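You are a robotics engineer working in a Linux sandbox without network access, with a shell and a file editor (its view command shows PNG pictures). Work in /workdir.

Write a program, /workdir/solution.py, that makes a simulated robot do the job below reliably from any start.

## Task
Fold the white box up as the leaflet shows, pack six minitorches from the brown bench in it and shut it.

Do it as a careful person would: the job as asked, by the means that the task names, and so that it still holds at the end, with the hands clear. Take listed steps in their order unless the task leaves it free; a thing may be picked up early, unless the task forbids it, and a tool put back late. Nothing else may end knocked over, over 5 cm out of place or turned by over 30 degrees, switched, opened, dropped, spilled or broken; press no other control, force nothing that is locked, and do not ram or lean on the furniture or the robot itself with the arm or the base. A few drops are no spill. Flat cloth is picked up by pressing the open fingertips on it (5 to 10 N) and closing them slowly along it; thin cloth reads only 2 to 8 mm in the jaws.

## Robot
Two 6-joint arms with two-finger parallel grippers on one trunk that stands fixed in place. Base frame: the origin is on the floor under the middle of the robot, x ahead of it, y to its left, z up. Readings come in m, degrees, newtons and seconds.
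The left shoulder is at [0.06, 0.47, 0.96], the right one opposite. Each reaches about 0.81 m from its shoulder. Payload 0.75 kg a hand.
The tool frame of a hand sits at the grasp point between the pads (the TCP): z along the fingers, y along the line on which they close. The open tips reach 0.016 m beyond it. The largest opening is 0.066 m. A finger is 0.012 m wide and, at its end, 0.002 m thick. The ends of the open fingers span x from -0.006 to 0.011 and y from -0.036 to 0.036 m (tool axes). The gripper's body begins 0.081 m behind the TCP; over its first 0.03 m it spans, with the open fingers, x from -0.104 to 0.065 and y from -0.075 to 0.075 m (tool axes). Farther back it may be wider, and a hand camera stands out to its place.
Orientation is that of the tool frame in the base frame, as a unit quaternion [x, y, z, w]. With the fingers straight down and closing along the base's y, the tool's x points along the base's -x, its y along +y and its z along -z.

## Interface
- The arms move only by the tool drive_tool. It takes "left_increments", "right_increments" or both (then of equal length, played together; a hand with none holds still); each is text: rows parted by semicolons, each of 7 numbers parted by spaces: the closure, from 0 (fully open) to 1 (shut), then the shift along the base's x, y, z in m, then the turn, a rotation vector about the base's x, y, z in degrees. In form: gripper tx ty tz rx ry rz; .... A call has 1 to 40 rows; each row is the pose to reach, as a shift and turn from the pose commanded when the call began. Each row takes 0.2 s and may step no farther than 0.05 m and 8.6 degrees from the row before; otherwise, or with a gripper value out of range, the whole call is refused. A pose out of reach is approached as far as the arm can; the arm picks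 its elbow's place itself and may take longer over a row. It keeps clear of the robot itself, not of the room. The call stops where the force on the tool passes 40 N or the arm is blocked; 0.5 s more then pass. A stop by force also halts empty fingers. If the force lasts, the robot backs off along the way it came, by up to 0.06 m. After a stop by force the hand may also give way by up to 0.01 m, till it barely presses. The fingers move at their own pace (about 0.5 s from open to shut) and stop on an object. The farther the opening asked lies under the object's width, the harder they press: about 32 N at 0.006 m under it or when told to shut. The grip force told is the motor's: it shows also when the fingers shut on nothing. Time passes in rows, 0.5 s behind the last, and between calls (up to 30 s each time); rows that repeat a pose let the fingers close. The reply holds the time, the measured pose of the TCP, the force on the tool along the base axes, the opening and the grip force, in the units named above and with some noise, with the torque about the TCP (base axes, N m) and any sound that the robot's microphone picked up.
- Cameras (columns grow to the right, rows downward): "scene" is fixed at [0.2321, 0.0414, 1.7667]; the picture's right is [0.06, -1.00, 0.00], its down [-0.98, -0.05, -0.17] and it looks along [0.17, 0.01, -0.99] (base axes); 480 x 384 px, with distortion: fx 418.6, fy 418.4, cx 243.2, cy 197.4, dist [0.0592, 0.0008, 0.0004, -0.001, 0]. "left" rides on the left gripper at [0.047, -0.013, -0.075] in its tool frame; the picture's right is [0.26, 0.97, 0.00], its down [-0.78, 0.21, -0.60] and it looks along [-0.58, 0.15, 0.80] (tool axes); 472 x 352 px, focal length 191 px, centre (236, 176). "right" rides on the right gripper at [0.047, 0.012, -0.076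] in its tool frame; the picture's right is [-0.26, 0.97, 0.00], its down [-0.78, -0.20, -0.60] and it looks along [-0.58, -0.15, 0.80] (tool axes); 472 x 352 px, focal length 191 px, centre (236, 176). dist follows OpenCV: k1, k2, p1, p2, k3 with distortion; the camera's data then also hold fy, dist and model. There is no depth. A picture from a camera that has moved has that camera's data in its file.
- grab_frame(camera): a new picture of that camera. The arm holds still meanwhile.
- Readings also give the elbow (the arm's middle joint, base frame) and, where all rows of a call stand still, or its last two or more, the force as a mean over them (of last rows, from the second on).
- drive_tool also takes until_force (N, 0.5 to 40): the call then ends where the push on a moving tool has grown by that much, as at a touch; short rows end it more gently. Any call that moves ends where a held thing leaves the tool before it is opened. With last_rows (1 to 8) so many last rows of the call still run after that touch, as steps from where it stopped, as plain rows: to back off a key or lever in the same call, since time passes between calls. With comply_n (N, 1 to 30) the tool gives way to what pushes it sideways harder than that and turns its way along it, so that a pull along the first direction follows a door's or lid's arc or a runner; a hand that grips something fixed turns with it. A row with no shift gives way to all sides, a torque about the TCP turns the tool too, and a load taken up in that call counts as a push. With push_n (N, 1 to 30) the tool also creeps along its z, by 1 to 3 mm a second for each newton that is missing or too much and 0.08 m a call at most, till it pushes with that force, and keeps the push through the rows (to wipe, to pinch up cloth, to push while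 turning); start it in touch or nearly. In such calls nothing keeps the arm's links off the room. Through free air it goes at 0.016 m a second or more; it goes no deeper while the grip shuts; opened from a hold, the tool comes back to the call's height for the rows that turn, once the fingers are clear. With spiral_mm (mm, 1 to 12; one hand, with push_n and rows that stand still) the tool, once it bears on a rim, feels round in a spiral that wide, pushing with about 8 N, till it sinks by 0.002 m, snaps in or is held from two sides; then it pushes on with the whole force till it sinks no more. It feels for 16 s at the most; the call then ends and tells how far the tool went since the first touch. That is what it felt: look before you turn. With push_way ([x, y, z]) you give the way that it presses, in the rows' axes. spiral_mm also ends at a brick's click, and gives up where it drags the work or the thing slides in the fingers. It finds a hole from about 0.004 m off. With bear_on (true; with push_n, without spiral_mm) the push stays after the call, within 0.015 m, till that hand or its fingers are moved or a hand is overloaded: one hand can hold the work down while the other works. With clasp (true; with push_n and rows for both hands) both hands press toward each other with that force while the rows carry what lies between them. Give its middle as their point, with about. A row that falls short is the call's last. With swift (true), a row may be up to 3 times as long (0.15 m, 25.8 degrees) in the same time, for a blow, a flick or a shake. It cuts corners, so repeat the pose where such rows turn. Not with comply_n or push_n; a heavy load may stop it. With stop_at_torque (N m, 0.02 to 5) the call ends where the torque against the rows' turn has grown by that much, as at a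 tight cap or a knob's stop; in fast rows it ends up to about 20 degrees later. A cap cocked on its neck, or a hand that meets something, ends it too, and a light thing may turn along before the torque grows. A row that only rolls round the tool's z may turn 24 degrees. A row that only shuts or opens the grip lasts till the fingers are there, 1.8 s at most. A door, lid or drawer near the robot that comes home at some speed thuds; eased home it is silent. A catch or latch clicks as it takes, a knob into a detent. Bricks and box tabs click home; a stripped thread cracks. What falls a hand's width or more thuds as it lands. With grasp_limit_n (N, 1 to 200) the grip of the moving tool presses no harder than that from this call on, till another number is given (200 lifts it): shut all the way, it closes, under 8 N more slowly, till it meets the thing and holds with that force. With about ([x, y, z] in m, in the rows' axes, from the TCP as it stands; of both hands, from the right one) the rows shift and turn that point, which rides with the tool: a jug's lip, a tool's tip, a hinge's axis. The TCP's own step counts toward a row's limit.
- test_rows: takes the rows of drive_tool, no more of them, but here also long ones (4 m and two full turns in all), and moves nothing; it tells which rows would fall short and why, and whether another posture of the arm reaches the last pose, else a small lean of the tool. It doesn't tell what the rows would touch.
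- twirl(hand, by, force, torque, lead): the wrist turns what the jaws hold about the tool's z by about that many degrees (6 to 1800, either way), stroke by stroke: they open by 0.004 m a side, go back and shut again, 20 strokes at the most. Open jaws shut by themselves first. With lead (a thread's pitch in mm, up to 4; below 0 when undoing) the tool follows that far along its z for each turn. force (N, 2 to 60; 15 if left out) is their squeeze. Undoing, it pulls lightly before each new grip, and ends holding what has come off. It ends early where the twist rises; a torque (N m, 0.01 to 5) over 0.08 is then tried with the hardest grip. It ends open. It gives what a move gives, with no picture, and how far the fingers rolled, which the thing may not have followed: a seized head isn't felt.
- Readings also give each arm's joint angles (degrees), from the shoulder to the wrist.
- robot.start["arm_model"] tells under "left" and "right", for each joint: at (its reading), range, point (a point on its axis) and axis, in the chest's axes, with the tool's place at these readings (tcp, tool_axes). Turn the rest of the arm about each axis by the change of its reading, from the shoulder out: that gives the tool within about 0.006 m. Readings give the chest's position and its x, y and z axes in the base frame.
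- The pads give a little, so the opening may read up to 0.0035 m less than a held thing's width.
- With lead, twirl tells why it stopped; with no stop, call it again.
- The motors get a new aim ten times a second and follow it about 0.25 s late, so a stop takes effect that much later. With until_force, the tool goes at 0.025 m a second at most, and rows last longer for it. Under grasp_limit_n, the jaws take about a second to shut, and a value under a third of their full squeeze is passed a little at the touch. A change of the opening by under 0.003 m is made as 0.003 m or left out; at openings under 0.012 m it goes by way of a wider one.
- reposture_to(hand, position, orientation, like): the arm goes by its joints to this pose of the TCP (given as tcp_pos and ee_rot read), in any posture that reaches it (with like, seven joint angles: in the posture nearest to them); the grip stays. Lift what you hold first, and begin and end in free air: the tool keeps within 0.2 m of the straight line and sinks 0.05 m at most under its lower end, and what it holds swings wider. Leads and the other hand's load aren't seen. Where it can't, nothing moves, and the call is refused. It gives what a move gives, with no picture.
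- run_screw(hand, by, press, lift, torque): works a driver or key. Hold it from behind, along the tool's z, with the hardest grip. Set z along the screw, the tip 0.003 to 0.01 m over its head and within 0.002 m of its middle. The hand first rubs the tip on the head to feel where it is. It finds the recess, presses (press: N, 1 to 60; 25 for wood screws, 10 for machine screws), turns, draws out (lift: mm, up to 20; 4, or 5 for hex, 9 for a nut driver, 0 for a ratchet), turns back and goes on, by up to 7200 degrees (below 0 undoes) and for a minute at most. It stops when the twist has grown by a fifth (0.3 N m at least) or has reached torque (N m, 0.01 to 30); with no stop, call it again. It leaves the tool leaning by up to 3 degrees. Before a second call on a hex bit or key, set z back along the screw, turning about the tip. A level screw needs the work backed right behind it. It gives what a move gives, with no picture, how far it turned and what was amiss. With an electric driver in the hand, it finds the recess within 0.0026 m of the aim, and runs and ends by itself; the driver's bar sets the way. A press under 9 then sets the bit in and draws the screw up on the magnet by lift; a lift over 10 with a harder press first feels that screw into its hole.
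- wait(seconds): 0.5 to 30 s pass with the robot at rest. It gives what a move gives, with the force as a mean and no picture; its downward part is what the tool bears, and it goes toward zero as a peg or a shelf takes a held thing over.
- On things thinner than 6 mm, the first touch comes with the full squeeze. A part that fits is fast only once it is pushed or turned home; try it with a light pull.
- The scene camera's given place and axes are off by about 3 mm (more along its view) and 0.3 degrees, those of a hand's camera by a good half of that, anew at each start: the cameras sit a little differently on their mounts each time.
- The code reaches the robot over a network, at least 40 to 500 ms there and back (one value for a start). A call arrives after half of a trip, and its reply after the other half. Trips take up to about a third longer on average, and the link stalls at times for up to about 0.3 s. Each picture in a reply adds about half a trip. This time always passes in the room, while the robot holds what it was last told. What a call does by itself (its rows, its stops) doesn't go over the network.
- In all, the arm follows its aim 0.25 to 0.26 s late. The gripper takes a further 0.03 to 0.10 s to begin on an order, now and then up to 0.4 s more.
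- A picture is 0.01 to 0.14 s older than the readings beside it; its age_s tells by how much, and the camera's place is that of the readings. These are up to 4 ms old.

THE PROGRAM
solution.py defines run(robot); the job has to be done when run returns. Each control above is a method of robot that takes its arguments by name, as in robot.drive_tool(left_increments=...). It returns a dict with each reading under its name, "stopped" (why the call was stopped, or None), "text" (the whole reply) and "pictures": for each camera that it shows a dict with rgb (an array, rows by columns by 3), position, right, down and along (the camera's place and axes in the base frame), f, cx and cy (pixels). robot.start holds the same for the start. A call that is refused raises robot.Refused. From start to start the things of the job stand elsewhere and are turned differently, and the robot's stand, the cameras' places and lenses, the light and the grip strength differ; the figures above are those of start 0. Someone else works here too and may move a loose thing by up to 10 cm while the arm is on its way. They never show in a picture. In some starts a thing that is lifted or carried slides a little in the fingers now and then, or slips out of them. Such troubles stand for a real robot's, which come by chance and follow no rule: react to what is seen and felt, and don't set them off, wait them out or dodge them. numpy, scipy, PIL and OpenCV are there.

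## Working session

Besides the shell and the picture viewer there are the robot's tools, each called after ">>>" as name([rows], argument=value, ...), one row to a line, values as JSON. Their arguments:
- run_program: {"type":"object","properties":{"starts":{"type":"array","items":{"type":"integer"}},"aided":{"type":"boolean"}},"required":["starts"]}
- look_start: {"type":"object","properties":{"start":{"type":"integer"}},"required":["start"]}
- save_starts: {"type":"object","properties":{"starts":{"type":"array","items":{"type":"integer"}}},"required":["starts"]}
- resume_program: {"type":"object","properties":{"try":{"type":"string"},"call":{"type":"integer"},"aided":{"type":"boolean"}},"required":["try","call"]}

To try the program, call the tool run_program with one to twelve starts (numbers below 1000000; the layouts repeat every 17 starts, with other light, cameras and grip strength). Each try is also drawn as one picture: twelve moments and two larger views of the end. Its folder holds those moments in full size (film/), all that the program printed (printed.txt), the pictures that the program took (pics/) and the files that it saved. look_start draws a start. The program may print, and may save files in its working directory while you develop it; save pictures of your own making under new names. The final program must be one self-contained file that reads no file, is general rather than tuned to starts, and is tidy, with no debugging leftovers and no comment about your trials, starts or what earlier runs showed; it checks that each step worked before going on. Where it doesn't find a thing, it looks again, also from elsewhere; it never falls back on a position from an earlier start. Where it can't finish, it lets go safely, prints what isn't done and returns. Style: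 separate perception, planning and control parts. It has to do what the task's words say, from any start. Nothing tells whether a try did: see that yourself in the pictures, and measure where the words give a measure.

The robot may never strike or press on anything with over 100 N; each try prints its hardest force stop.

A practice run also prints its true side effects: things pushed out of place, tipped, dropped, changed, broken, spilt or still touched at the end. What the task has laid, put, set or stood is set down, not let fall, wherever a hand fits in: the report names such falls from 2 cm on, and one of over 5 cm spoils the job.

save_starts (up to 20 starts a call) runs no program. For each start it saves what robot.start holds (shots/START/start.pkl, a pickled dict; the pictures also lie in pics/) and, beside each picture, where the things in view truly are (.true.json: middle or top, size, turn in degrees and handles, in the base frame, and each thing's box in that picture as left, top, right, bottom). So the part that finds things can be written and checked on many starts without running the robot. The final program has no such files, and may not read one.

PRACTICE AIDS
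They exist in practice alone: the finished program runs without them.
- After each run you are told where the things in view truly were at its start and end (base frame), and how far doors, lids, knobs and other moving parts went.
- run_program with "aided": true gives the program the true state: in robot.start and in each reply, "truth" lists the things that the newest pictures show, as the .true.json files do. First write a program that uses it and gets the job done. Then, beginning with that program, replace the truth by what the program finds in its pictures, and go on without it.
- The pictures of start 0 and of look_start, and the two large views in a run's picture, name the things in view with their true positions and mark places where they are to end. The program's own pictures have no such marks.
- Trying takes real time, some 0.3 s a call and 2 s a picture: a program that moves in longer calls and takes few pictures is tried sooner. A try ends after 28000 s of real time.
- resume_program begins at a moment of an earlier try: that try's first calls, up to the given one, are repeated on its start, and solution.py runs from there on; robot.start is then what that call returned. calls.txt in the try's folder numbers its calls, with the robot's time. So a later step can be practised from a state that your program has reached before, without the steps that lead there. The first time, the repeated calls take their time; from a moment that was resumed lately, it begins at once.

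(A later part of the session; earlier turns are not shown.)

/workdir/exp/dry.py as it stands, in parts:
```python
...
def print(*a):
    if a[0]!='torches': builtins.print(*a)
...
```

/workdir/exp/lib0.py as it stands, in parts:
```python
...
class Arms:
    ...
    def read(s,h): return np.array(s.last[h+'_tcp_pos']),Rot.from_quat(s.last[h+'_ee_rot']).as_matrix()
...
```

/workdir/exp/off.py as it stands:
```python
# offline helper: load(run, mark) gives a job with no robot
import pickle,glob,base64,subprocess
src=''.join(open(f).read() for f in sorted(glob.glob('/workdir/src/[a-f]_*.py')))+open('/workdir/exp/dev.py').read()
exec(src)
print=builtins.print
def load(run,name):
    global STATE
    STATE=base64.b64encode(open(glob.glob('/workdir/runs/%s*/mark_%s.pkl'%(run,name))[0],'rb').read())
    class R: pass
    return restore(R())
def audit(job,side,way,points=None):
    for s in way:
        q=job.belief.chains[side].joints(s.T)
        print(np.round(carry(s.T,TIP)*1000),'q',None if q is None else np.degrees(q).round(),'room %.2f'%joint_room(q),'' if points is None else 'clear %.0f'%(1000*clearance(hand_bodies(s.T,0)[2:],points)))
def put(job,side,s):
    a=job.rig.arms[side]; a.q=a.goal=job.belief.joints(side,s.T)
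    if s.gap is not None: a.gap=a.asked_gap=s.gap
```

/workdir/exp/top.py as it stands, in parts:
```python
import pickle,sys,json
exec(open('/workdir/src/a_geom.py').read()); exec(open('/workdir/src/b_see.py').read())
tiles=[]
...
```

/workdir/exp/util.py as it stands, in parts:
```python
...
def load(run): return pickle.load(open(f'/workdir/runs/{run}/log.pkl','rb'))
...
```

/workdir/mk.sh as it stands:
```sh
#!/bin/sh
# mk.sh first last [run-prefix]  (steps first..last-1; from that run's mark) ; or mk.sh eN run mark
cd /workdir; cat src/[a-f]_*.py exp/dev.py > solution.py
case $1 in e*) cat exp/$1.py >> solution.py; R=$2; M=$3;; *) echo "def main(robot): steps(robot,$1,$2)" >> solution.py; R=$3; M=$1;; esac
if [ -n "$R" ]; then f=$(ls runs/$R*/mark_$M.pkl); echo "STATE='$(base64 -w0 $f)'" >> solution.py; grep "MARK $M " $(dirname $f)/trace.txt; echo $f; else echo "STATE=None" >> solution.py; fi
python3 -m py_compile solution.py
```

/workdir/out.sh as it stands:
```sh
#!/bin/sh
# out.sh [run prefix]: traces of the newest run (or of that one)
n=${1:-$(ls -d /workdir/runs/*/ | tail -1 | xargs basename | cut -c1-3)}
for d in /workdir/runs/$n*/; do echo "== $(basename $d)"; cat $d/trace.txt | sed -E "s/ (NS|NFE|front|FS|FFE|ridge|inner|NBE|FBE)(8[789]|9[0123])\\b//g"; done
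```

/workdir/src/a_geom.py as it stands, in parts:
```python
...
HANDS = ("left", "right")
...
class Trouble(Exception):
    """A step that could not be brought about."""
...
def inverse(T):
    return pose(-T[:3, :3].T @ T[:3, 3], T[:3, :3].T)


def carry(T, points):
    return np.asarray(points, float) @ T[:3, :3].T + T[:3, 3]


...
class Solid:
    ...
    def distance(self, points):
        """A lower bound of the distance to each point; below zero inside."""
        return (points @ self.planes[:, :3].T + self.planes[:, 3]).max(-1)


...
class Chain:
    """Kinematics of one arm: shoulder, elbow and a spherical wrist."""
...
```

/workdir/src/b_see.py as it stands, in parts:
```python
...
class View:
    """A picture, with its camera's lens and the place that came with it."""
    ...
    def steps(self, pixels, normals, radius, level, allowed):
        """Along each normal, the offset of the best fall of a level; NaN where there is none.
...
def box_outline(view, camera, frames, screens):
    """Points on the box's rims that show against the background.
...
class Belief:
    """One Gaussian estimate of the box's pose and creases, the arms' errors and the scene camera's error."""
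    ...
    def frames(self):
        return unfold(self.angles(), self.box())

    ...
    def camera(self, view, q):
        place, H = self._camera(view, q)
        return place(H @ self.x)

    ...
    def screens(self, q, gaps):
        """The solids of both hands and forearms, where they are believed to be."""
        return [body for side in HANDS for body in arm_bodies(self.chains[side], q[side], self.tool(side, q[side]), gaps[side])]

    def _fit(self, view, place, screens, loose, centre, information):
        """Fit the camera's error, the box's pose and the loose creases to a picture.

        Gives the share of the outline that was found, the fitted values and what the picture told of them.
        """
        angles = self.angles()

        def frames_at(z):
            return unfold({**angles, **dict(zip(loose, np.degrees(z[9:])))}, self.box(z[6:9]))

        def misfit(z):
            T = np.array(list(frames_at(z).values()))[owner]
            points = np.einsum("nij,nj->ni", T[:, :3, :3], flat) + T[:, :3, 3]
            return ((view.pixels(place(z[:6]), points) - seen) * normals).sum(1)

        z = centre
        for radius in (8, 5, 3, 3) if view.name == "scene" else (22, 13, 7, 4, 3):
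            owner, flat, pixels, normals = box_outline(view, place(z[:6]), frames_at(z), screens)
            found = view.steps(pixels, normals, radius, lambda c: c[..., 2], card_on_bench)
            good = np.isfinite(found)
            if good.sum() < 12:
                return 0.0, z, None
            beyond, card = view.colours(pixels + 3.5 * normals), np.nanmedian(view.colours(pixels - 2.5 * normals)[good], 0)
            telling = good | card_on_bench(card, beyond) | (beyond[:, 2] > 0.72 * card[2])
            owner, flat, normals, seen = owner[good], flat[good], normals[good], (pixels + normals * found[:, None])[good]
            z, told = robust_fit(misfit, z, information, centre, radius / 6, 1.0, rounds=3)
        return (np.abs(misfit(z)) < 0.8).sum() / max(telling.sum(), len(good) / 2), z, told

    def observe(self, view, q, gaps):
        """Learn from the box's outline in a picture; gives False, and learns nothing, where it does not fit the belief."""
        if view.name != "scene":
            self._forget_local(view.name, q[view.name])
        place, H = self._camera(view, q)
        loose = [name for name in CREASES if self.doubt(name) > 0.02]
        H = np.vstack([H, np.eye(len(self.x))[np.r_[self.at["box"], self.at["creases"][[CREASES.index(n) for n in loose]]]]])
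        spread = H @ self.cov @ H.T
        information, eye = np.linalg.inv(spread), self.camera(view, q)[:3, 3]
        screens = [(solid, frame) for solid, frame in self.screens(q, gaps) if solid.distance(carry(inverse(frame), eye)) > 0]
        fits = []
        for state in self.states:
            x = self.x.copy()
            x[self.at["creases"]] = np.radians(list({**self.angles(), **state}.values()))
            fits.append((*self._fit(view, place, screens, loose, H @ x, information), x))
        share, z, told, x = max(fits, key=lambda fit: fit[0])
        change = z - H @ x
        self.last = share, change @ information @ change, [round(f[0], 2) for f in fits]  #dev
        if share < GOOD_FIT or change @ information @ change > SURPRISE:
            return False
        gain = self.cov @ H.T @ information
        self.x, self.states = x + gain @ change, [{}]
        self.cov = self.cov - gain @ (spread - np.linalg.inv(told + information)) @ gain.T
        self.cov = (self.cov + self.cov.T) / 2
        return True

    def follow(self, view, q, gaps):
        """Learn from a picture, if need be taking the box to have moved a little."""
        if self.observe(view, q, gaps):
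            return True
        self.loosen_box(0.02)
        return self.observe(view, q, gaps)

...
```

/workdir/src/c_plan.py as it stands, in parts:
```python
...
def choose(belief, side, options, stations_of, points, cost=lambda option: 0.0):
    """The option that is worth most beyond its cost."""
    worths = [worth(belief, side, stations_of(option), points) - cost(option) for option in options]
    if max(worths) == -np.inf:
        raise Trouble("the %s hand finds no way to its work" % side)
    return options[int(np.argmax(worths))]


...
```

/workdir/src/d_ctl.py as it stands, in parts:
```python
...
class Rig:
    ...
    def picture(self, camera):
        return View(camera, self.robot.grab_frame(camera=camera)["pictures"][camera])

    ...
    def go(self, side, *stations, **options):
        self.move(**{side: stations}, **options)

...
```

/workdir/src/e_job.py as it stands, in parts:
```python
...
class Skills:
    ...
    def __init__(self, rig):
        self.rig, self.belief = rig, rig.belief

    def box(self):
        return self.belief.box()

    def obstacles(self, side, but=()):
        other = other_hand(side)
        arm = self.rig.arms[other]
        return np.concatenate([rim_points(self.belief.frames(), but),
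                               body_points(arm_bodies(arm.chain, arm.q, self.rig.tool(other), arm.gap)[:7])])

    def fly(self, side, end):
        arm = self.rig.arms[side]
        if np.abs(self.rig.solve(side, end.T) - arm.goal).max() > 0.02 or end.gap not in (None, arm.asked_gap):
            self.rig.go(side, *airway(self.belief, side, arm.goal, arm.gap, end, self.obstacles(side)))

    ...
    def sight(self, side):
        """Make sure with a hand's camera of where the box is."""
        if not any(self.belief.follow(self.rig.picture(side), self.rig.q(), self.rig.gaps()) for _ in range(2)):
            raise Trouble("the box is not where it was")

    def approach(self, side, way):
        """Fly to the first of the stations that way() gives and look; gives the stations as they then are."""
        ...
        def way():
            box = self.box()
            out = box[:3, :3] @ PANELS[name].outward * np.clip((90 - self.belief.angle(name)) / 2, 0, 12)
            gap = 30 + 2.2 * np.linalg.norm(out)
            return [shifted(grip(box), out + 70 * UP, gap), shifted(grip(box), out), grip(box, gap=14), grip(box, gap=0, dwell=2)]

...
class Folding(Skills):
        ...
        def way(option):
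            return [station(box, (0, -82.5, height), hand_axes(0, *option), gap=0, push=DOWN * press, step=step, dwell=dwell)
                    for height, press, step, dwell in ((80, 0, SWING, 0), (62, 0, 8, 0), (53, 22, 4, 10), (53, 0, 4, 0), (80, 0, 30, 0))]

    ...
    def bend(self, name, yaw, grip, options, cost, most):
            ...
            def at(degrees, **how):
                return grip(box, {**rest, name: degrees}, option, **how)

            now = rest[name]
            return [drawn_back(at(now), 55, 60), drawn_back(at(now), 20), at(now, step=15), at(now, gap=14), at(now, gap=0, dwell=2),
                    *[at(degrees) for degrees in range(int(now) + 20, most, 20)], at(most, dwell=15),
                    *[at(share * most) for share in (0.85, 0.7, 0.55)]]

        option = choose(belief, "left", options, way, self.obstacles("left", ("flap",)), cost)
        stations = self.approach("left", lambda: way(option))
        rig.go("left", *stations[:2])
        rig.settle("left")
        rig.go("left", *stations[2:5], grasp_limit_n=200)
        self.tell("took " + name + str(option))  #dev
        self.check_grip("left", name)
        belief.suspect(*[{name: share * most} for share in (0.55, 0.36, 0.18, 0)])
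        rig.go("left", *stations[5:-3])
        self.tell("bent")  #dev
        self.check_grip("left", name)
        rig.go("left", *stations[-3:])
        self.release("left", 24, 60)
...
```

```bash
cd /workdir && cat exp/ovl.py; echo ------; cat exp/dry.py; echo -----; ls exp; ./out.sh 058_start3 | cut -c1-230
```

```text
exec(open('/workdir/exp/off.py').read())
import sys
def overlay(run,cam,idx,zoom=3,crop=None):
    log=pickle.load(open(glob.glob('/workdir/runs/%s*/log.pkl'%run)[0],'rb'))
    items=[(log[i-1][2]['pictures'][cam],l[2]) for i,l in enumerate(log) if l[0]=='note' and l[2][0]=='belief' and l[2][1]==cam]
    st=pickle.load(open('/workdir/shots/0/start.pkl','rb')); out=[]
    for i in idx:
        pic,(_,_,x,cov,q,gaps,mounts)=items[i]
        B=Belief({h:Chain(h,st) for h in HANDS}); B.x,B.cov,B.mounts=x.copy(),cov.copy(),mounts
        v=View(cam,pic); share=B.observe(v,q,gaps); c=B.camera(v,q)
        scr=[b for b in B.screens(q,gaps) if b[0].distance(carry(inverse(b[1]),c[:3,3]))>0]
        _,_,px,nm=box_outline(v,c,B.frames(),scr); f=v.steps(px,nm,3,lambda c:c[...,2],card_on_bench)
        im=cv2.resize(np.uint8(v.rgb[...,::-1]),None,fx=zoom,fy=zoom,interpolation=cv2.INTER_CUBIC)
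        for p,g in zip(px,f): cv2.circle(im,tuple(np.int32(p*zoom)),1,(0,0,255) if np.isnan(g) else (0,200,0) if abs(g)<0.8 else (255,0,0),-1)
        if cam=='scene':
            m=np.int32(px.mean(0)*zoom); im=cv2.copyMakeBorder(im,300,300,300,300,0)[m[1]+300-75*zoom:m[1]+300+75*zoom,m[0]+300-100*zoom:m[0]+300+100*zoom]
        cv2.putText(im,'%.2f'%share,(5,20),0,0.7,(0,255,255),2); out.append(im)
    return out
if __name__=='__main__':
    o=overlay(sys.argv[1],sys.argv[2],[int(a) for a in sys.argv[3:]],3 if sys.argv[2]=='scene' else 1)
    while len(o)%2: o.append(o[0]*0)
    cv2.imwrite('/workdir/v/a.png',np.vstack([np.hstack(o[k:k+2]) for k in range(0,len(o),2)]))
------
# dry run of the current solution.py with an ideal robot: python3 exp/dry.py [start] [-v]
import sys,builtins,pickle,json
exec(open('/workdir/solution.py').read())
K=int(sys.argv[1]) if len(sys.argv)>1 and sys.argv[1].isdigit() else 0; V='-v' in sys.argv
things=json.load(open(f'/workdir/shots/{K}/pics/000_scene.true.json'))['things']
TB=[t for t in things if t['name']=='white box'][0]
TT=[lying(*t['centre'][:2],np.radians(t['yaw'])) for t in things if t['name']=='minitorch']
class Dry:
    Refused=type('Refused',(Exception,),{}); start=pickle.load(open(f'/workdir/shots/{K}/start.pkl','rb')); t=0
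far=[0,None]; where=['']
def dry_play(self,tracks,**o):
    n=max(len(r) for r in tracks.values()); dry_play.rows+=n+3; self.reply=dict(self.reply); self.reply["text"]="click"; self.reply['left_grasp_force']=0
    worst=9
    for k in range(0,n,2):
        qs={h:(tracks[h][min(k,len(tracks[h])-1)][:2] if h in tracks else (self.arms[h].q,self.arms[h].gap)) for h in HANDS}
        b={h:arm_bodies(self.arms[h].chain,q,self.belief.tool(h,q),g) for h,(q,g) in qs.items()}
        worst=min(worst,clearance(b['left'][2:7],body_points(b['right'][:7])),clearance(b['right'][2:7],body_points(b['left'][:7])))
        if '-c' in sys.argv:
            for i in range(7):
                for j in range(7):
                    d=max(b[A][m][0].distance(carry(inverse(b[A][m][1]),body_points([b[C][o_]],0.004))).min() for A,m,C,o_ in (('left',i,'right',j),('right',j,'left',i)))
                    if d<0.012: builtins.print('     pair',where[0],k,i,j,round(d*1000))
        P=body_points(b['left'][:6]+b['right'][:6]); P=P[(P[:,2]<BENCH+0.275)&(P[:,1]>-0.02)]
        if len(P): far[0]=max(far[0],(P[:,0]-0.36*(P[:,2]-BENCH)).max())
    if worst<0.012: builtins.print('   CLEARANCE %.0f'%(worst*1000),where[0],list(tracks))
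    for side,rows in tracks.items():
        a=self.arms[side]; last=a.chain.tool(a.goal)
        for q,g,p,pt in rows:
            T=a.chain.tool(q)
            if np.linalg.norm(T[:3,3]-last[:3,3])>0.047 or angle_between(T,last)>8.3 or np.abs(q-a.goal).max()>0.5: builtins.print('BIG STEP',where[0],side,np.degrees(q-a.goal))
            last=T; a.q=a.goal=q; a.asked_gap=g; a.gap=max(g,0.0023); a.push=p
        if V: builtins.print('  ',side,len(rows),'rows to',np.round(carry(self.tool(side),TIP)*1000),'q',np.degrees(a.q).round())
dry_play.rows=0
def anchor(s,side,T): s.arms[side].q=s.arms[side].chain.joints(T); s.arms[side].restart(T)
Rig.play=dry_play; Rig.error=lambda s,h: np.zeros(3); Rig.anchor=anchor
class FV:
    def __init__(s,n): s.name=n
Rig.picture=lambda s,c: FV(c)
def follow(B,*a):
    if len(B.states)>1:
        st=B.states[0]
        if list(st)[0] in SIDES: st={list(st)[0]:30}
        if st.get('lid')==45: st=B.states[1]
        B.expect(st,2)
    return True
Belief.follow=follow
def search(B,*a): B.place_box(lying(*TB['centre'][:2],np.radians(TB['yaw']))); return True
Belief.search=search
Packing.torches_in=lambda s,v: [(T.copy(),True) for T in TT]
_pick=Packing.pick; _lay=Packing.lay
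def pick(s,side,torch,*a):
    _pick(s,side,torch,*a); k=min(range(len(TT)),key=lambda k:np.linalg.norm((TT[k]-torch)[:2,3])); del TT[k]; s.rig.go(side,torch_grip(torch,*a[0],a[1],gap=28)); return torch
def lay(s,side,target,*a): _lay(s,side,target,*a); TT.append(lying(*target[:2,3],heading(target))); builtins.print('   laid',side,np.round(target[:2,3]*1000),a)
Packing.pick=pick; Packing.lay=lay
Skills.check_grip=lambda *a:None
def tell(j,t):
    where[0]=t
    if V: builtins.print(t)
Skills.tell=tell
def mark(rig,n): builtins.print('      far %.0f time %.0f'%(far[0]*1000,dry_play.rows*0.2)); far[0]=0
def print(*a):
    if a[0]!='torches': builtins.print(*a)
main(Dry())
-----
calls.py
dev.py
dry.py
e1.py
e10.py
e11.py
e12.py
e13.py
e14.py
e15.py
e16.py
e17.py
e18.py
e19.py
e2.py
e20.py
e21.py
e22.py
e23.py
e24.py
e25.py
e26.py
e27.py
e3.py
e4.py
e5.py
e6.py
e7.py
e8.py
e9.py
fake.py
kin.py
lib0.py
off.py
old_clamp.py
old_touching.py
ovl.py
raw.py
stiff.py
t2.py
t_lever.py
t_plan.py
t_torch.py
top.py
util.py
== 058_start3
  see#3 scene ok 0.97 x0  d(-6 0 -0) 
  see#5 right ok 0.97 x4  d(-0 0 0) 
  see#8 left ok 0.96 x2  d(0 0 0) 
MARK 0 8
STEP 0 make room for the box 17s
#16 35s gripped (0, 1) 0 False r[-217 -148    4] e[-2  0 -2] g27.4/33 F4 | 459 229 741 y20 t0 
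#17 37s carried r[-255 -321   33] e[0 0 1] g27.4/33 F-5 | 459 229 741 y20 t0 
#19 41s laid r[-256 -322    4] e[-1 -1  0] g36.6/0 F3 | 459 229 741 y20 t0 
  see#24 left ok 0.98 x0  d(0 0 0) 
MARK 1 24
STEP 1 fold up the side walls 50s
  see#26 left ok 0.93 x1  d(-1 1 0) 
#29 60s pinched l[-128    0    2] e[-7  0  0] g47.4/10 F29 | 459 230 741 y20 t0 
#30 67s stroke l[-121    0   19] e[-6  0  0] g45.4/7 F24 | 459 229 741 y20 t0 NS45
  see#33 left ok 0.91 x1 [np.float64(0.91), np.float64(0.91), np.float64(0.91), np.float64(0.9)] d(0 -0 -0) NS24/22
#35 76s pinched l[-121    4    3] e[-2  4  0] g48.5/9 F28 | 465 232 741 y21 t0 NS23
#36 83s stroke l[-113    3   18] e[-2  3 -1] g43.3/7 F26 | 465 231 741 y21 t0 NS68
  see#39 left ok 0.91 x17 [np.float64(0.9), np.float64(0.91), np.float64(0.9), np.float64(0.9)] d(-0 1 -0) NS38/36
#42 93s pinched l[-113    3    4] e[2 3 0] g35.8/5 F26 | 471 232 741 y22 t0 NS50
#43 95s closed l[-101    0    5] e[1 0 2] g2.0/33 F0 | 473 229 742 y21 t1
#44 101s overbent l[-101    0    4] e[ 0  0 -1] g2.4/21 F7 | 473 228 742 y21 t0 NS117
  see#48 left ok 0.96 x1  d(-1 2 0) NS69/66
  see#50 left ok 0.91 x1  d(-1 2 0) NS69
#55 122s pinched l[123   1   1] e[2 1 0] g53.7/8 F12 | 386 227 741 y0 t0 
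#56 128s stroke l[113   2  19] e[ 1  2 -2] g48.8/7 F28 | 385 227 741 y1 t0 NS66 FS48
  see#59 left ok 0.90 x16 [np.float64(0.88), np.float64(0.86), np.float64(0.88), np.float64(0.9)] d(-1 3 0) NS69 FS27/24
#63 139s pinched l[118   1   3] e[0 1 0] g51.6/8 F13 | 379 229 741 y0 t0 FS25
#64 146s stroke l[111   1  17] e[ 0  1 -3] g42.6/8 F26 | 379 229 741 y0 t0 NS66 FS70
  see#67 left ok 0.91 x5 [np.float64(0.89), np.float64(0.71), np.float64(0.91), np.float64(0.89)] d(-1 2 0) NS69 FS41/38
#71 158s pinched l[112   2   2] e[-3  2 -1] g37.4/6 F17 | 371 231 741 y0 t0 FS52
#72 165s stroke l[101   0   5] e[-10   0 -11] g5.4/1 F23 | 374 231 741 y0 t0 NS66 FS125
  see#75 left ok 0.87 x4 [np.float64(0.24), np.float64(0.29), np.float64(0.86), np.float64(0.87)] d(-0 1 0) NS69 FS73/70
#79 176s pinched l[99  1  2] e[-5  1 -1] g12.0/1 F14 | 364 235 741 y-1 t0 NS66 FS83
#80 178s closed l[99  1  3] e[-3  1  0] g2.0/21 F0 | 361 235 741 y-1 t0 NS66
#81 184s overbent l[99  2  4] e[-1  2 -2] g2.4/22 F7 | 363 235 741 y1 t0 NS66 FS118
  see#85 left ok 0.95 x2  d(-0 0 -0) NS69/65 FS72/70
  see#86 left ok 0.94 x2  d(-0 0 -0) NS68/65 FS72/70
MARK 2 86
STEP 2 fold in the far back ear 192s
  see#88 right ok 0.86 x1  d(-0 -0 -0) NS69/65 FS72/70
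#89 201s held r[ -60 -173    5] e[ 0 -1  0] g0.0/25 F18 | 384 230 742 y0 t0 NS65 FS70
  see#91 left ok 0.97 x1  d(-0 0 -0) NS69 FS72/70
#92 210s took far back ear l[102 124  32] e[1 1 2] g2.0/21 F-0 r[ -60 -173    5] e[ 0 -1  0] g0.0/25 F18 | 384 230 742 y0 t0
#94 220s bent l[89 44 32] e[-2 -1  2] g2.4/22 F4 r[ -60 -173    5] e[ 0 -1  0] g0.0/25 F18 | 384 230 742 y0 t0 FBE161
  see#99 left ok 0.93 x2  d(-0 1 -0) NS68/65 FS72 FBE94/92
MARK 3 99
STEP 3 fold in the far front ear 235s
  see#101 right ok 0.89 x0  d(-0 0 -0) NS68/65 FS72/70 FBE94
#102 243s held r[ -62 -173    5] e[-2 -1  0] g0.0/26 F15 | 384 230 742 y0 t0 NS65 FS70
  see#104 left ok 0.81 x3  d(-0 1 -0) NS68/65 FS72/70 FBE94/92
#105 252s took far front ear l[ 102 -112   28] e[1 2 3] g2.1/21 F-0 r[ -62 -173    5] e[-2 -1  0] g0.0/25 F17 | 385 230 742 y0 t0 NS65
#106 260s bent l[ 83 -61  28] e[ 1 -2  3] g2.1/20 F2 r[ -62 -173    5] e[-2 -1  0] g0.0/26 F16 | 384 231 742 y0 t0 NS65 FFE140
  see#111 left ok 0.93 x1  d(-1 0 0) NS68/65 FS72 FFE77/78 FBE94/92
MARK 4 111
STEP 4 fold in the near back ear 274s
  see#113 right ok 0.72 x1  d(-1 1 0) NS68/65 FS72/70 FFE77/78 FBE95/92
#114 282s held r[  65 -174    6] e[ 0 -2  0] g0.0/26 F16 | 383 232 742 y0 t0 NS65 FS70 FFE78
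  see#116 left ok 0.69 x0  d(-1 1 0) NS68/65 FS72 FFE77/78 FBE95
#117 291s took near back ear l[-101  124   30] e[0 1 0] g2.0/20 F2 r[  65 -174    6] e[ 0 -2  0] g0.0/26 F16 | 383 232 742 y0 t0 FFE78
#119 302s bent l[-88  44  31] e[ 3 -1  2] g2.7/23 F-6 r[  65 -174    6] e[ 0 -2  0] g0.0/26 F16 | 384 232 743 y0 t0 NS86 NBE161 FFE78
  see#124 left ok 0.92 x1  d(-0 1 1) NS68/66/92 FS72 FFE77/78 FBE95/92
MARK 5 124
STEP 5 fold in the near front ear 315s
  see#126 right BAD 0.57 x0  d(-0 1 1) NS68/66 FS72/70 FFE77/78 FBE95/92
  see#126 right BAD 0.59 x0  d(-0 1 1) NS68/66 FS72/70 FFE77/78 FBE95/92
  see#127 right BAD 0.57 x0  d(-0 1 1) NS68/66 FS72/70 FFE77/78 FBE95/92
  see#127 right BAD 0.57 x0  d(-0 1 1) NS68/66 FS72/70 FFE77/78 FBE95/92
A mishap (fold in the near front ear): the box is not where it was.
  see#130 left ok 0.92 x0  d(-0 1 0) NS69/66/92 FS72 FFE77/78 FBE95/92
  see#132 right BAD 0.59 x1  d(-0 1 0) NS69/66 FS72/70 FFE77/78 FBE95/92
  see#132 right ok 0.62 x0  d(1 -1 -0) NS69/66 FS72/70 FFE77/78 FBE95/92
#133 338s held r[  63 -173    5] e[-2 -1  0] g0.0/25 F17 | 383 232 742 y0 t0 NS66 FS70 FFE78
  see#135 left ok 0.72 x2  d(1 0 -0) NS69/66/92 FS72/70 FFE78/78 FBE95
#136 346s took near front ear l[-102 -115   26] e[-1 -1  1] g2.1/20 F1 r[  63 -173    6] e[-1 -1  0] g0.0/26 F17 | 383 232 742 y0 t0 FS70 FFE78
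#137 355s bent l[-82 -60  27] e[-1 -1  1] g2.0/20 F-4 r[  63 -173    5] e[-1 -1  0] g0.0/25 F16 | 383 232 742 y0 t0 NFE139 FS70 FFE78
  see#142 left ok 0.91 x0  d(0 0 0) NS69/67 NFE78/77/91 FS72 FFE78/78 FBE95/92
MARK 6 142
STEP 6 make room for the box 368s
  see#146 left ok 0.91 x1  d(0 0 0) NS69/67 NFE78/77/91 FS72 FFE77/78 FBE95/92
MARK 7 146
STEP 7 fold up the front wall and roll it 375s
  see#148 left ok 0.83 x2  d(-0 0 0) NS69 NFE78/91 FS72/70 FFE77/78 FBE95/92
#149 383s side held l[103  37  16] e[1 2 2] g2.1/19 F0 | 384 233 742 y0 t0 FFE78
#151 390s lifted l[82 35 89] e[1 0 0] g2.1/19 F-3 r[  21 -204   22] e[-1  1  0] g0.0/26 F4 | 375 230 783 y1 t19 NFE77 FFE78
#154 398s raised l[101  35  16] e[ 2 -1  2] g1.9/33 F19 r[  29 -150   58] e[-2  2  2] g0.0/26 F-7 | 337 117 743 y-1 t1 NFE77 inner7 ridge8 front39 FFE86
#155 404s swept l[100  35  15] e[ 1 -1  1] g1.9/33 F17 r[-12 -71  50] e[-7  1  4] g51.4/0 F12 | 335 119 741 y-2 t0 NFE133 inner13 ridge71 FFE116
#157 415s dithered l[100  35  15] e[ 1 -1  1] g1.9/33 F18 r[ -8 -72  51] e[-3  0  0] g48.8/0 F-4 | 335 119 741 y-2 t0 inner7 ridge85 front84
#158 417s astride l[100  35  15] e[ 1 -1  1] g1.9/33 F18 r[ -7 -71  29] e[-1  1  2] g43.0/0 F6 | 335 119 741 y-2 t0 inner26 ridge97
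   #159 SAYS ['stopped in row 6 (right hand): the held thing left the tool; the commanded pose is now the measured one']
#161 423s pinched l[100  35  15] e[ 0 -1  1] g1.9/33 F18 r[ -5 -84   9] e[0 0 2] g10.5/23 F-5 | 335 119 742 y-2 t0 inner108 ridge70
#163 430s slid l[100  35  15] e[ 0 -1  1] g1.9/33 F18 r[ -5 -87   5] e[ 1 -3 -5] g9.1/12 F23 | 335 117 741 y-1 t0 inner103 ridge78
   #165 SAYS ['heard: click, click']
#165 437s slid l[100  35  15] e[ 0 -1  1] g1.9/33 F17 r[ -4 -86   5] e[ 1 -3 -4] g9.0/12 F22 | 335 117 741 y-1 t0 inner99 ridge82
  see#176 left ok 0.91 x1  d(-1 1 -0)/90/89/89/90/91/90 FBE95/91
MARK 8 176
STEP 8 raise the back wall and the lid 464s
  see#178 right ok 0.97 x2  d(-1 -0 -0)/91 FBE95
#179 475s front held r[-10 -82  15] e[0 1 1] g8.3/33 F3 | 335 117 742 y0 t0
#181 479s tipped l[  1 322 153] e[ 1 -1  1] g63.7/0 F4 r[-11 -87  16] e[-1 -1  1] g8.3/33 F-4 | 334 113 761 y0 t13
#184 489s up l[  0  15 220] e[ 0  3 -1] g29.9/0 F-2 r[ -7 -88  15] e[ 3 -5  1] g8.3/32 F12 | 339 112 743 y-1 t1 lid15
  see#189 left ok 0.91 x4 [np.float64(0.9), np.float64(0.89), np.float64(0.91)] d(-3 -1 -1) back35/35 lid2/1/91 FBE95/91
MARK 9 189
STEP 9 fold in the far wing 502s
  see#191 right ok 1.00 x4  d(-2 -0 -1) back35/91 FBE95
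#192 513s front held r[-11 -83  14] e[-1  1  0] g8.3/33 F2 | 337 114 742 y0 t0
  see#195 left BAD 0.10 x41  d(-2 1 0) back35 FBE95
  see#195 left BAD 0.25 x5  d(-2 1 0) back35 FBE95
  see#196 left BAD 0.23 x4  d(-2 1 0) back35 FBE95
  see#196 left BAD 0.30 x3  d(-2 1 0) back35 FBE95
A mishap (fold in the far wing): the box is not where it was.
  see#201 left ok 0.83 x0  d(-2 0 -0) back35/34/91 FBE95/91
  see#203 right ok 1.00 x0  d(-2 -0 -0) back35/91 FBE95
#204 550s front held r[-11 -82  16] e[-1  1  2] g8.3/33 F3 | 338 123 742 y3 t0
  see#207 left BAD 0.20 x31  d(-3 -3 0) back35 FBE95
  see#207 left BAD 0.29 x2  d(-3 -3 0) back35 FBE95
  see#208 left BAD 0.30 x3  d(-3 -3 0) back35 FBE95
  see#208 left BAD 0.34 x1  d(-3 -3 0) back35 FBE95
A mishap (fold in the far wing): the box is not where it was.
  see#213 left ok 0.87 x0  d(-3 -1 0) back36/34/91 FBE95/91
  see#215 right ok 1.00 x0  d(-3 -1 0) back36/91 FBE95
#216 588s front held r[ -9 -82  15] e[1 1 1] g8.3/33 F3 | 338 122 742 y3 t0
  see#219 left BAD 0.28 x21  d(-3 -1 0) back36 FBE95
  see#219 left BAD 0.36 x2  d(-3 -1 0) back36 FBE95
  see#220 left BAD 0.32 x2  d(-3 -1 0) back36 FBE95
  see#220 left BAD 0.00 x14  d(-3 -1 0) back36 FBE95
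A mishap (fold in the far wing): the box is not where it was.
  see#225 left ok 0.84 x0  d(-3 -0 0) back36/34/91 FBE95/91
  see#227 right ok 0.97 x0  d(-3 -0 0) back36/91 FBE95
#228 625s front held r[-10 -84  17] e[ 0 -1  3] g8.3/33 F3 | 339 121 742 y3 t0 inner94
  see#231 left BAD 0.32 x18  d(-4 -1 0) back36 FBE95
  see#231 left BAD 0.35 x1  d(-4 -1 0) back36 FBE95
  see#232 left BAD 0.34 x2  d(-4 -1 0) back36 FBE95
  see#232 left BAD 0.35 x1  d(-4 -1 0) back36 FBE95
A mishap (fold in the far wing): the box is not where it was.
  see#237 left ok 0.84 x0  d(-3 -0 -0) back36/34/91 FBE95/91
TROUBLE it did not work in 4 tries
```

```bash
cd /workdir && cat > exp/off.py <<'EOF'
import glob,pickle,sys,copy
for f in sorted(glob.glob('/workdir/src/[a-f]_*.py')): exec(open(f).read())
def looks(run):
    """(ncalls, View, Belief, q, gaps, truth, tbox) for each observe of a run"""
    log=pickle.load(open(glob.glob('/workdir/runs/%s*/log.pkl'%run)[0],'rb'))
    st=pickle.load(open('/workdir/shots/0/start.pkl','rb')) if 'arm_model' not in log[0][2] else log[0][2]
    pics={}; out=[]
    for kind,k,r in log:
        if kind=='grab_frame': pics.update(r['pictures'])
        if kind=='note' and r[0]=='belief':
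            _,cam,d,q,gaps,n,truth,tbox=r
            B=Belief({h:Chain(h,st) for h in HANDS}); B.__dict__.update(copy.deepcopy(d))
            out.append((n,View(cam,pics[cam]),B,q,gaps,truth,tbox))
    return out
EOF
cat > exp/ovl.py <<'EOF'
exec(open('/workdir/exp/off.py').read())
# ovl.py zoom run:call[:k] ...   overlay of the outline after observe (or as believed if it is rejected)
def overlay(spec,zoom):
    run,call,*k=spec.split(':'); n,v,B,q,gaps,truth,tbox=[l for l in looks(run) if l[0]==int(call)][int(k[0]) if k else 0]
    ok=B.observe(v,q,gaps); c=B.camera(v,q)
    scr=[b for b in B.screens(q,gaps) if b[0].distance(carry(inverse(b[1]),c[:3,3]))>0]
    _,_,px,nm=box_outline(v,c,B.frames(),scr); f=v.steps(px,nm,4,lambda c:c[...,2],card_on_bench)
    im=cv2.resize(np.uint8(v.rgb[...,::-1]),None,fx=zoom,fy=zoom,interpolation=cv2.INTER_CUBIC)
    for p,g in zip(px,f): cv2.circle(im,tuple(np.int32(p*zoom)),int(zoom//2+1),(0,0,255) if np.isnan(g) else (0,200,0) if abs(g)<1.2 else (255,0,0),-1)
    cv2.putText(im,'%s %s %.2f'%(spec,ok,B.last[0]),(5,20),0,0.6,(0,255,255),2)
    return cv2.resize(im,(int(472*zoom),int(352*zoom)))
if __name__=='__main__':
    o=[overlay(a,float(sys.argv[1])) for a in sys.argv[2:]]
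    while len(o)%2 and len(o)>1: o.append(o[0]*0)
    cv2.imwrite('/workdir/v/a.png',np.vstack([np.hstack(o[k:k+2]) for k in range(0,len(o),2)]))
EOF
python3 exp/ovl.py 1.6 058_start3:126 058_start3:116 058_start3:195 058_start3:135
```

```text
(no output)
```

View /workdir/v/a.png

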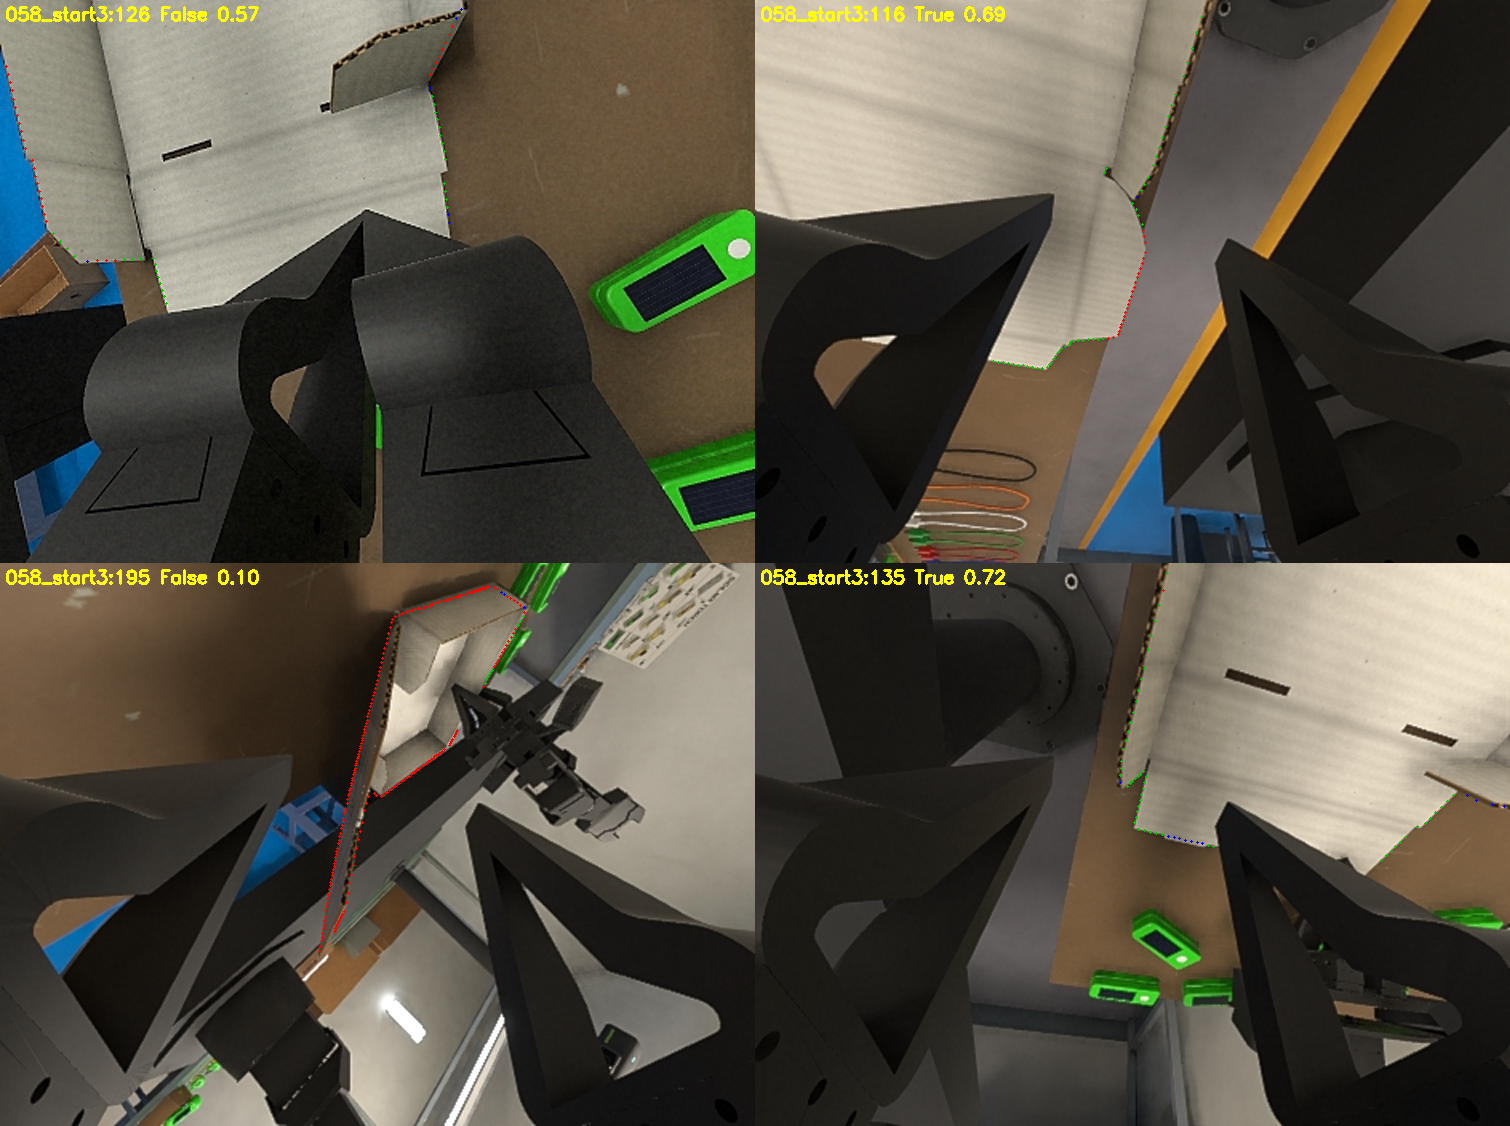

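```bash
cd /workdir && python3 - <<'EOF'
import re
def sub(f,a,b):
    s=open(f).read(); assert s.count(a)==1,(f,a,s.count(a)); open(f,'w').write(s.replace(a,b))
sub('src/b_see.py','(beyond[:, 2] > 0.72 * card[2])','(beyond > 0.72 * card).all(1)')
sub('src/b_see.py','[round(f[0], 2) for f in fits]','[round(float(f[0]), 2) for f in fits]')
sub('src/e_job.py','''        self.rig, self.belief = rig, rig.belief

''','''        self.rig, self.belief = rig, rig.belief
        self.poor_views = []

''')
sub('src/e_job.py','''        """Make sure with a hand's camera of where the box is."""
        if not any(self.belief.follow(self.rig.picture(side), self.rig.q(), self.rig.gaps()) for _ in range(2)):
            raise Trouble("the box is not where it was")
''','''        """Make sure with a hand's camera of where the box is; from a view that has failed before, the last survey counts."""
        rig, q = self.rig, self.rig.arms[side].q
        if any(self.belief.follow(rig.picture(side), rig.q(), rig.gaps()) for _ in range(2)):
            return
        if not any(np.abs(q - poor).max() < 0.15 for poor in self.poor_views):
            self.poor_views.append(q)
            raise Trouble("the box is not where it was")
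''')
sub('src/e_job.py','''        option = choose(belief, "left", options, way, self.obstacles("left", ("flap",)), cost)
        stations = self.approach("left", lambda: way(option))
        rig.go("left", *stations[:2])
''','''        option = choose(belief, "left", options, way, self.obstacles("left", ("flap",)), cost)
        stations = way(option)
        self.fly("left", stations[0])
        rig.go("left", stations[1])
''')
EOF
cat > exp/shares.py <<'EOF'
exec(open('/workdir/exp/off.py').read())
for run in sys.argv[1:]:
    o=[];last=None
    for n,v,B,q,gaps,truth,tbox in looks(run):
        if n==last: continue
        last=n; ok=B.observe(v,q,gaps); o.append('%d%s:%.2f'%(n,v.name[0],B.last[0]))
    print(run,' '.join(o))
EOF
python3 exp/shares.py 058_start3 058_start0 058_start16 058_start9; cat out.sh | head -3; sed -i 's/ | sed -E .*; done/; done/' out.sh; cat out.sh; ./mk.sh 9 99 058_start3
```

```text
058_start3 3s:0.97 5r:0.97 8l:0.96 24l:0.98 26l:0.93 33l:0.91 39l:0.91 48l:0.96 50l:0.91 59l:0.90 67l:0.91 75l:0.87 85l:0.95 86l:0.94 88r:0.86 91l:0.97 99l:0.93 101r:0.91 104l:0.89 111l:0.93 113r:0.87 116l:0.92 124l:0.92 126r:0.94 127r:0.91 130l:0.92 132r:0.89 135l:0.72 142l:0.91 146l:0.91 148l:0.85 176l:0.91 178r:0.97 189l:0.95 191r:1.00 195l:0.10 196l:0.23 201l:0.90 203r:1.00 207l:0.20 208l:0.30 213l:0.91 215r:1.00 219l:0.28 220l:0.32 225l:0.88 227r:0.97 231l:0.32 232l:0.34 237l:0.90
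058_start0 3s:0.96 5r:0.95 8l:0.97 12l:0.97 14l:0.89 21l:0.97 28l:0.96 38l:0.96 40l:0.91 48l:0.91 57l:0.91 65l:0.90 75l:0.95 76l:0.94 78r:0.86 81l:0.92 89l:0.93 91r:0.96 94l:0.90 101l:0.93 103r:0.82 106l:0.71 114l:0.92 116r:0.82 117r:0.91 120l:0.91 122r:0.75 123r:0.91 126l:0.90 128r:0.78 129r:0.85 132l:0.91 134r:0.83 135r:0.92 138l:0.92
058_start16 3s:1.00 5r:0.93 8l:0.96 17l:0.97 19l:0.91 28l:0.94 36l:0.92 44l:0.93 54l:0.96 56l:0.91 65l:0.92 74l:0.91 82l:0.91 88l:0.87 97l:0.95 98l:0.86 100r:0.75 103l:0.93 111l:0.91 113r:0.93 116l:0.90 123l:0.92 125r:0.79 128l:0.91 136l:0.92 138r:0.87 139r:0.90 142l:0.91 144r:0.87 145r:0.91 148l:0.90 150r:0.82 151r:0.87 154l:0.92 156r:0.85 157r:0.87 160l:0.91
058_start9 3s:0.93 5r:0.93 8l:0.96 23l:0.95 25l:0.96 34l:0.95 43l:0.90 49l:0.91 59l:0.94 61l:0.85 69l:0.82 77l:0.82 87l:0.95 88l:0.95 90r:0.81 93l:0.96 101l:0.93 103r:0.91 106l:0.92 113l:0.92 115r:0.80 118l:0.87 126l:0.93 128r:0.92 131l:0.78 138l:0.92 142l:0.91 144l:0.85 172l:0.83 174r:1.00 185l:0.74 187r:1.00 191l:0.22 192l:0.24 197l:0.83 199r:0.98 203l:0.19 204l:0.24 209l:0.76 211r:1.00 215l:0.25 216l:0.39 221l:0.74 223r:0.98 227l:0.37 228l:0.42 233l:0.74
#!/bin/sh
# out.sh [run prefix]: traces of the newest run (or of that one)
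n=${1:-$(ls -d /workdir/runs/*/ | tail -1 | xargs basename | cut -c1-3)}
#!/bin/sh
# out.sh [run prefix]: traces of the newest run (or of that one)
n=${1:-$(ls -d /workdir/runs/*/ | tail -1 | xargs basename | cut -c1-3)}
for d in /workdir/runs/$n*/; do echo "== $(basename $d)"; cat $d/trace.txt; done
MARK 9 189
runs/058_start3/mark_9.pkl
```

>>> resume_program(try="058_start3", call=189, aided=true)

```text
start 3: the program ran to its end; ended at 684 s after 67 calls; force stops 0; side effects: none; picture: runs/059_start3/film.png
truly, at the start (base frame, m): white box middle [0.459, 0.229, 0.741], turned 20.0 degrees; minitorch middle [0.586, 0.016, 0.749], turned 21.0 degrees; white box inside top [0.458, 0.231, 0.743], turned 20.0 degrees; minitorch middle [0.451, -0.039, 0.749], turned -2.0 degrees; minitorch middle [0.349, -0.066, 0.749], turned -33.0 degrees; minitorch middle [0.308, 0.018, 0.749], turned 11.0 degrees; minitorch middle [0.435, -0.143, 0.749], turned 19.0 degrees; minitorch middle [0.593, -0.092, 0.749], turned 11.0 degrees; white box left front ear middle [0.38, 0.08, 0.741], turned to -0.0 degrees (shut 90.0, open 0.0); white box left side middle [0.341, 0.186, 0.741], turned to 0.0 degrees (shut 90.0, open 0.0); white box inner wall middle [0.516, 0.075, 0.741], turned to -0.0 degrees (shut 90.0, open 0.0); white box wall top middle [0.507, 0.1, 0.741], turned to -0.0 degrees (shut 90.0, open 0.0); white box left back ear middle [0.303, 0.289, 0.741], turned to 0.0 degrees (shut 90.0, open 0.0); white box front wall middle [0.498, 0.126, 0.741], turned to -0.0 degrees (shut 90.0, open 0.0); white box back wall middle [0.421, 0.333, 0.741], turned to -0.0 degrees (shut 90.0, open 0.0); white box left lid wing middle [0.274, 0.395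, 0.741], turned to 0.0 degrees (shut 90.0, open 0.0)
truly, at the end (base frame, m): white box middle [0.338, 0.121, 0.741], turned -10.0 degrees; minitorch middle [0.332, -0.159, 0.749], turned 0.0 degrees; white box inside top [0.338, 0.122, 0.743], turned -10.0 degrees; minitorch middle [0.451, -0.039, 0.749], turned -2.0 degrees; minitorch middle [0.349, -0.066, 0.749], turned -33.0 degrees; minitorch middle [0.435, -0.143, 0.749], turned 19.0 degrees; minitorch middle [0.593, -0.092, 0.749], turned 11.0 degrees; minitorch middle [0.586, 0.016, 0.749], turned 21.0 degrees; white box left lid wing middle [0.26, 0.336, 0.814], turned to 1.1 degrees (shut 90.0, open 0.0); white box lid middle [0.373, 0.313, 0.812], turned to -0.0 degrees (shut 90.0, open 0.0); white box left back ear middle [0.279, 0.215, 0.766], turned to 90.6 degrees (shut 90.0, open 0.0); white box lid flap middle [0.388, 0.398, 0.865], turned to -6.5 degrees (shut 90.0, open 0.0); white box left side middle [0.238, 0.139, 0.766], turned to 89.1 degrees (shut 90.0, open 0.0); white box right lid wing middle [0.467, 0.288, 0.829], turned to 89.2 degrees (shut 90.0, open 0.0); white box back wall middle [0.357, 0.226, 0.755], turned to 32.9 degrees (shut 90.0, open 0.0); white box wall top middle [0.323, 0.038, 0.79], turned to 86.0 degrees (shut 90.0, open 0.0)
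truly, parts that move: white box left front ear turns from 90 (shut) to 0 (open) degrees: -0 at the start, -1 to 138.9 on the way, 89.6 at the end; white box left side turns from 90 (shut) to 0 (open) degrees: 0 at the start, 0 to 117 on the way, 89.1 at the end; white box inner wall turns from 90 (shut) to 0 (open) degrees: -0 at the start, -0 to 108.9 on the way, 93.1 at the end; white box wall top turns from 90 (shut) to 0 (open) degrees: -0 at the start, -0.2 to 97 on the way, 86 at the end; white box left back ear turns from 90 (shut) to 0 (open) degrees: 0 at the start, 0 to 160.6 on the way, 90.6 at the end; white box front wall turns from 90 (shut) to 0 (open) degrees: -0 at the start, -1.6 to 91.6 on the way, 89.4 at the end; white box back wall turns from 90 (shut) to 0 (open) degrees: -0 at the start, -0.2 to 36 on the way, 32.9 at the end; white box left lid wing turns from 90 (shut) to 0 (open) degrees: 0 at the start, 0 to 1.2 on the way, 1.1 at the end
A mishap (fold in the near wing): the left hand finds no way to its work.
A mishap (fold in the near wing): the left hand finds no way to its work.
A mishap (fold in the near wing): the left hand finds no way to its work.
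A mishap (fold in the near wing): the left hand finds no way to its work.
TROUBLE it did not work in 4 tries
```

```bash
cd /workdir && ./out.sh | cut -c1-220
```

```text
== 059_start3
MARK 9 189
STEP 9 fold in the far wing 502s
  see#191 right ok 1.00 x3  d(-2 -1 -1) back35 lid2 NBE89/91 FBE95/91
#192 512s front held r[-11 -83  15] e[-1  0  1] g8.3/34 F3 | 337 113 742 y0 t0 NS89 inner91 ridge90 NBE91 front90 FBE91 FS90 FFE90
#198 526s took far wing(24, 1) l[131 234 110] e[1 0 1] g1.8/33 F0 r[-11 -85  14] e[-1 -2  0] g8.3/33 F15 | 338 119 741 y3 t0 NS89 inner91 ridge90 front90 FS90 FFE90
#200 537s bent l[ 70 233 117] e[4 6 0] g3.1/33 F4 r[-11 -84  15] e[-1 -1  1] g8.3/33 F14 | 336 120 742 y3 t0 NS89 inner91 ridge90 front90 flap-18 lid-4 FW155 FFE90
  see#207 left ok 0.82 x1  d(-3 -1 -0) back34/36 NBE89/91 FBE95/91 FW90/89
MARK 10 207
STEP 10 fold in the near wing 555s
  see#209 right ok 0.97 x3  d(-3 -1 -0) back34 NBE89/91 FBE95/91 FW90
#210 565s front held r[-11 -82  15] e[-1  1  1] g8.3/33 F3 | 341 121 741 y0 t0 NS89 inner91 ridge89 NBE91 front90 FBE91 FS90 FFE90
A mishap (fold in the near wing): the left hand finds no way to its work.
  see#214 left ok 0.88 x2  d(-0 -0 1) back34/35 NBE89/91 FBE95 FW91/89
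  see#216 left BAD 0.54 x38  d(-0 -0 1) back34/35 NBE89 FBE95/91 FW91/89
  see#216 left ok 0.69 x0  d(-8 2 0) back34/35 NBE89 FBE95/91 FW91/89
#217 583s side held l[102 -35  15] e[0 0 1] g1.9/33 F3 | 333 122 741 y-12 t0 NS89 inner91 ridge88 front89 back35 FBE91 FS90 FFE90
  see#221 left ok 0.91 x0  d(-3 0 -0) back34/35 NBE89/91 FBE95/91 FW91/89
  see#223 right ok 1.00 x1  d(-2 -0 -0) back34 NBE89/91 FBE95/91 FW91
#224 601s front held r[-10 -82  15] e[0 2 1] g8.3/33 F1 | 337 122 742 y-1 t0 NS89 inner92 ridge88 NBE91 front90 FBE91 FS90 FFE90
A mishap (fold in the near wing): the left hand finds no way to its work.
  see#228 left ok 0.87 x2  d(-1 -1 -0) back34/34 NBE89/91 FBE95 FW91/89
  see#230 left BAD 0.55 x30  d(-1 -1 -0) back34/34 NBE89 FBE95/91 FW91
  see#230 left ok 0.71 x0  d(-7 1 -1) back34/34 NBE89 FBE95/91 FW91
#231 619s side held l[101 -35  16] e[-1  0  2] g1.8/33 F2 | 331 122 742 y-11 t0 NS89 inner92 ridge87 front89 back34 FBE91 FS90 FFE90
  see#235 left ok 0.80 x2  d(-2 0 -0) back34/34 NBE89/91 FBE95/91 FW91/89
  see#237 right ok 0.97 x0  d(-3 -0 -0) back34 NBE89/91 FBE95/91 FW91
#238 638s front held r[-11 -83  16] e[-1  0  2] g8.3/33 F4 | 335 121 741 y-1 t0 NS89 inner93 ridge88 NBE91 front90 FBE91 FS90 FFE90
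A mishap (fold in the near wing): the left hand finds no way to its work.
  see#242 left ok 0.80 x2  d(-1 -0 0) back34/33 NBE89/91 FBE95 FW91/89
  see#244 left BAD 0.49 x29  d(-1 -0 0) back34/33 NBE89 FBE95/91 FW91
  see#244 left ok 0.62 x0  d(-8 2 -0) back34/33 NBE89 FBE95/91 FW91
#245 656s side held l[103 -33  15] e[1 2 2] g1.8/33 F3 | 335 123 741 y-12 t0 NS89 inner92 ridge87 front89 back33 FBE91 FS90 FFE90
  see#249 left ok 0.66 x2  d(-3 0 0) back34/33 NBE89/91 FBE95/91 FW91/89
  see#251 right ok 1.00 x0  d(-3 0 -0) back34 NBE89/91 FBE95/91 FW91
#252 674s front held r[-10 -82  16] e[0 1 2] g8.3/33 F2 | 334 119 742 y-1 t0 NS89 inner94 ridge87 NBE91 front90 FBE91 FS90 FFE90
A mishap (fold in the near wing): the left hand finds no way to its work.
  see#256 left ok 0.80 x1  d(-1 -1 -0) back34/33 NBE89/91 FBE95 FW91/89
TROUBLE it did not work in 4 tries
```

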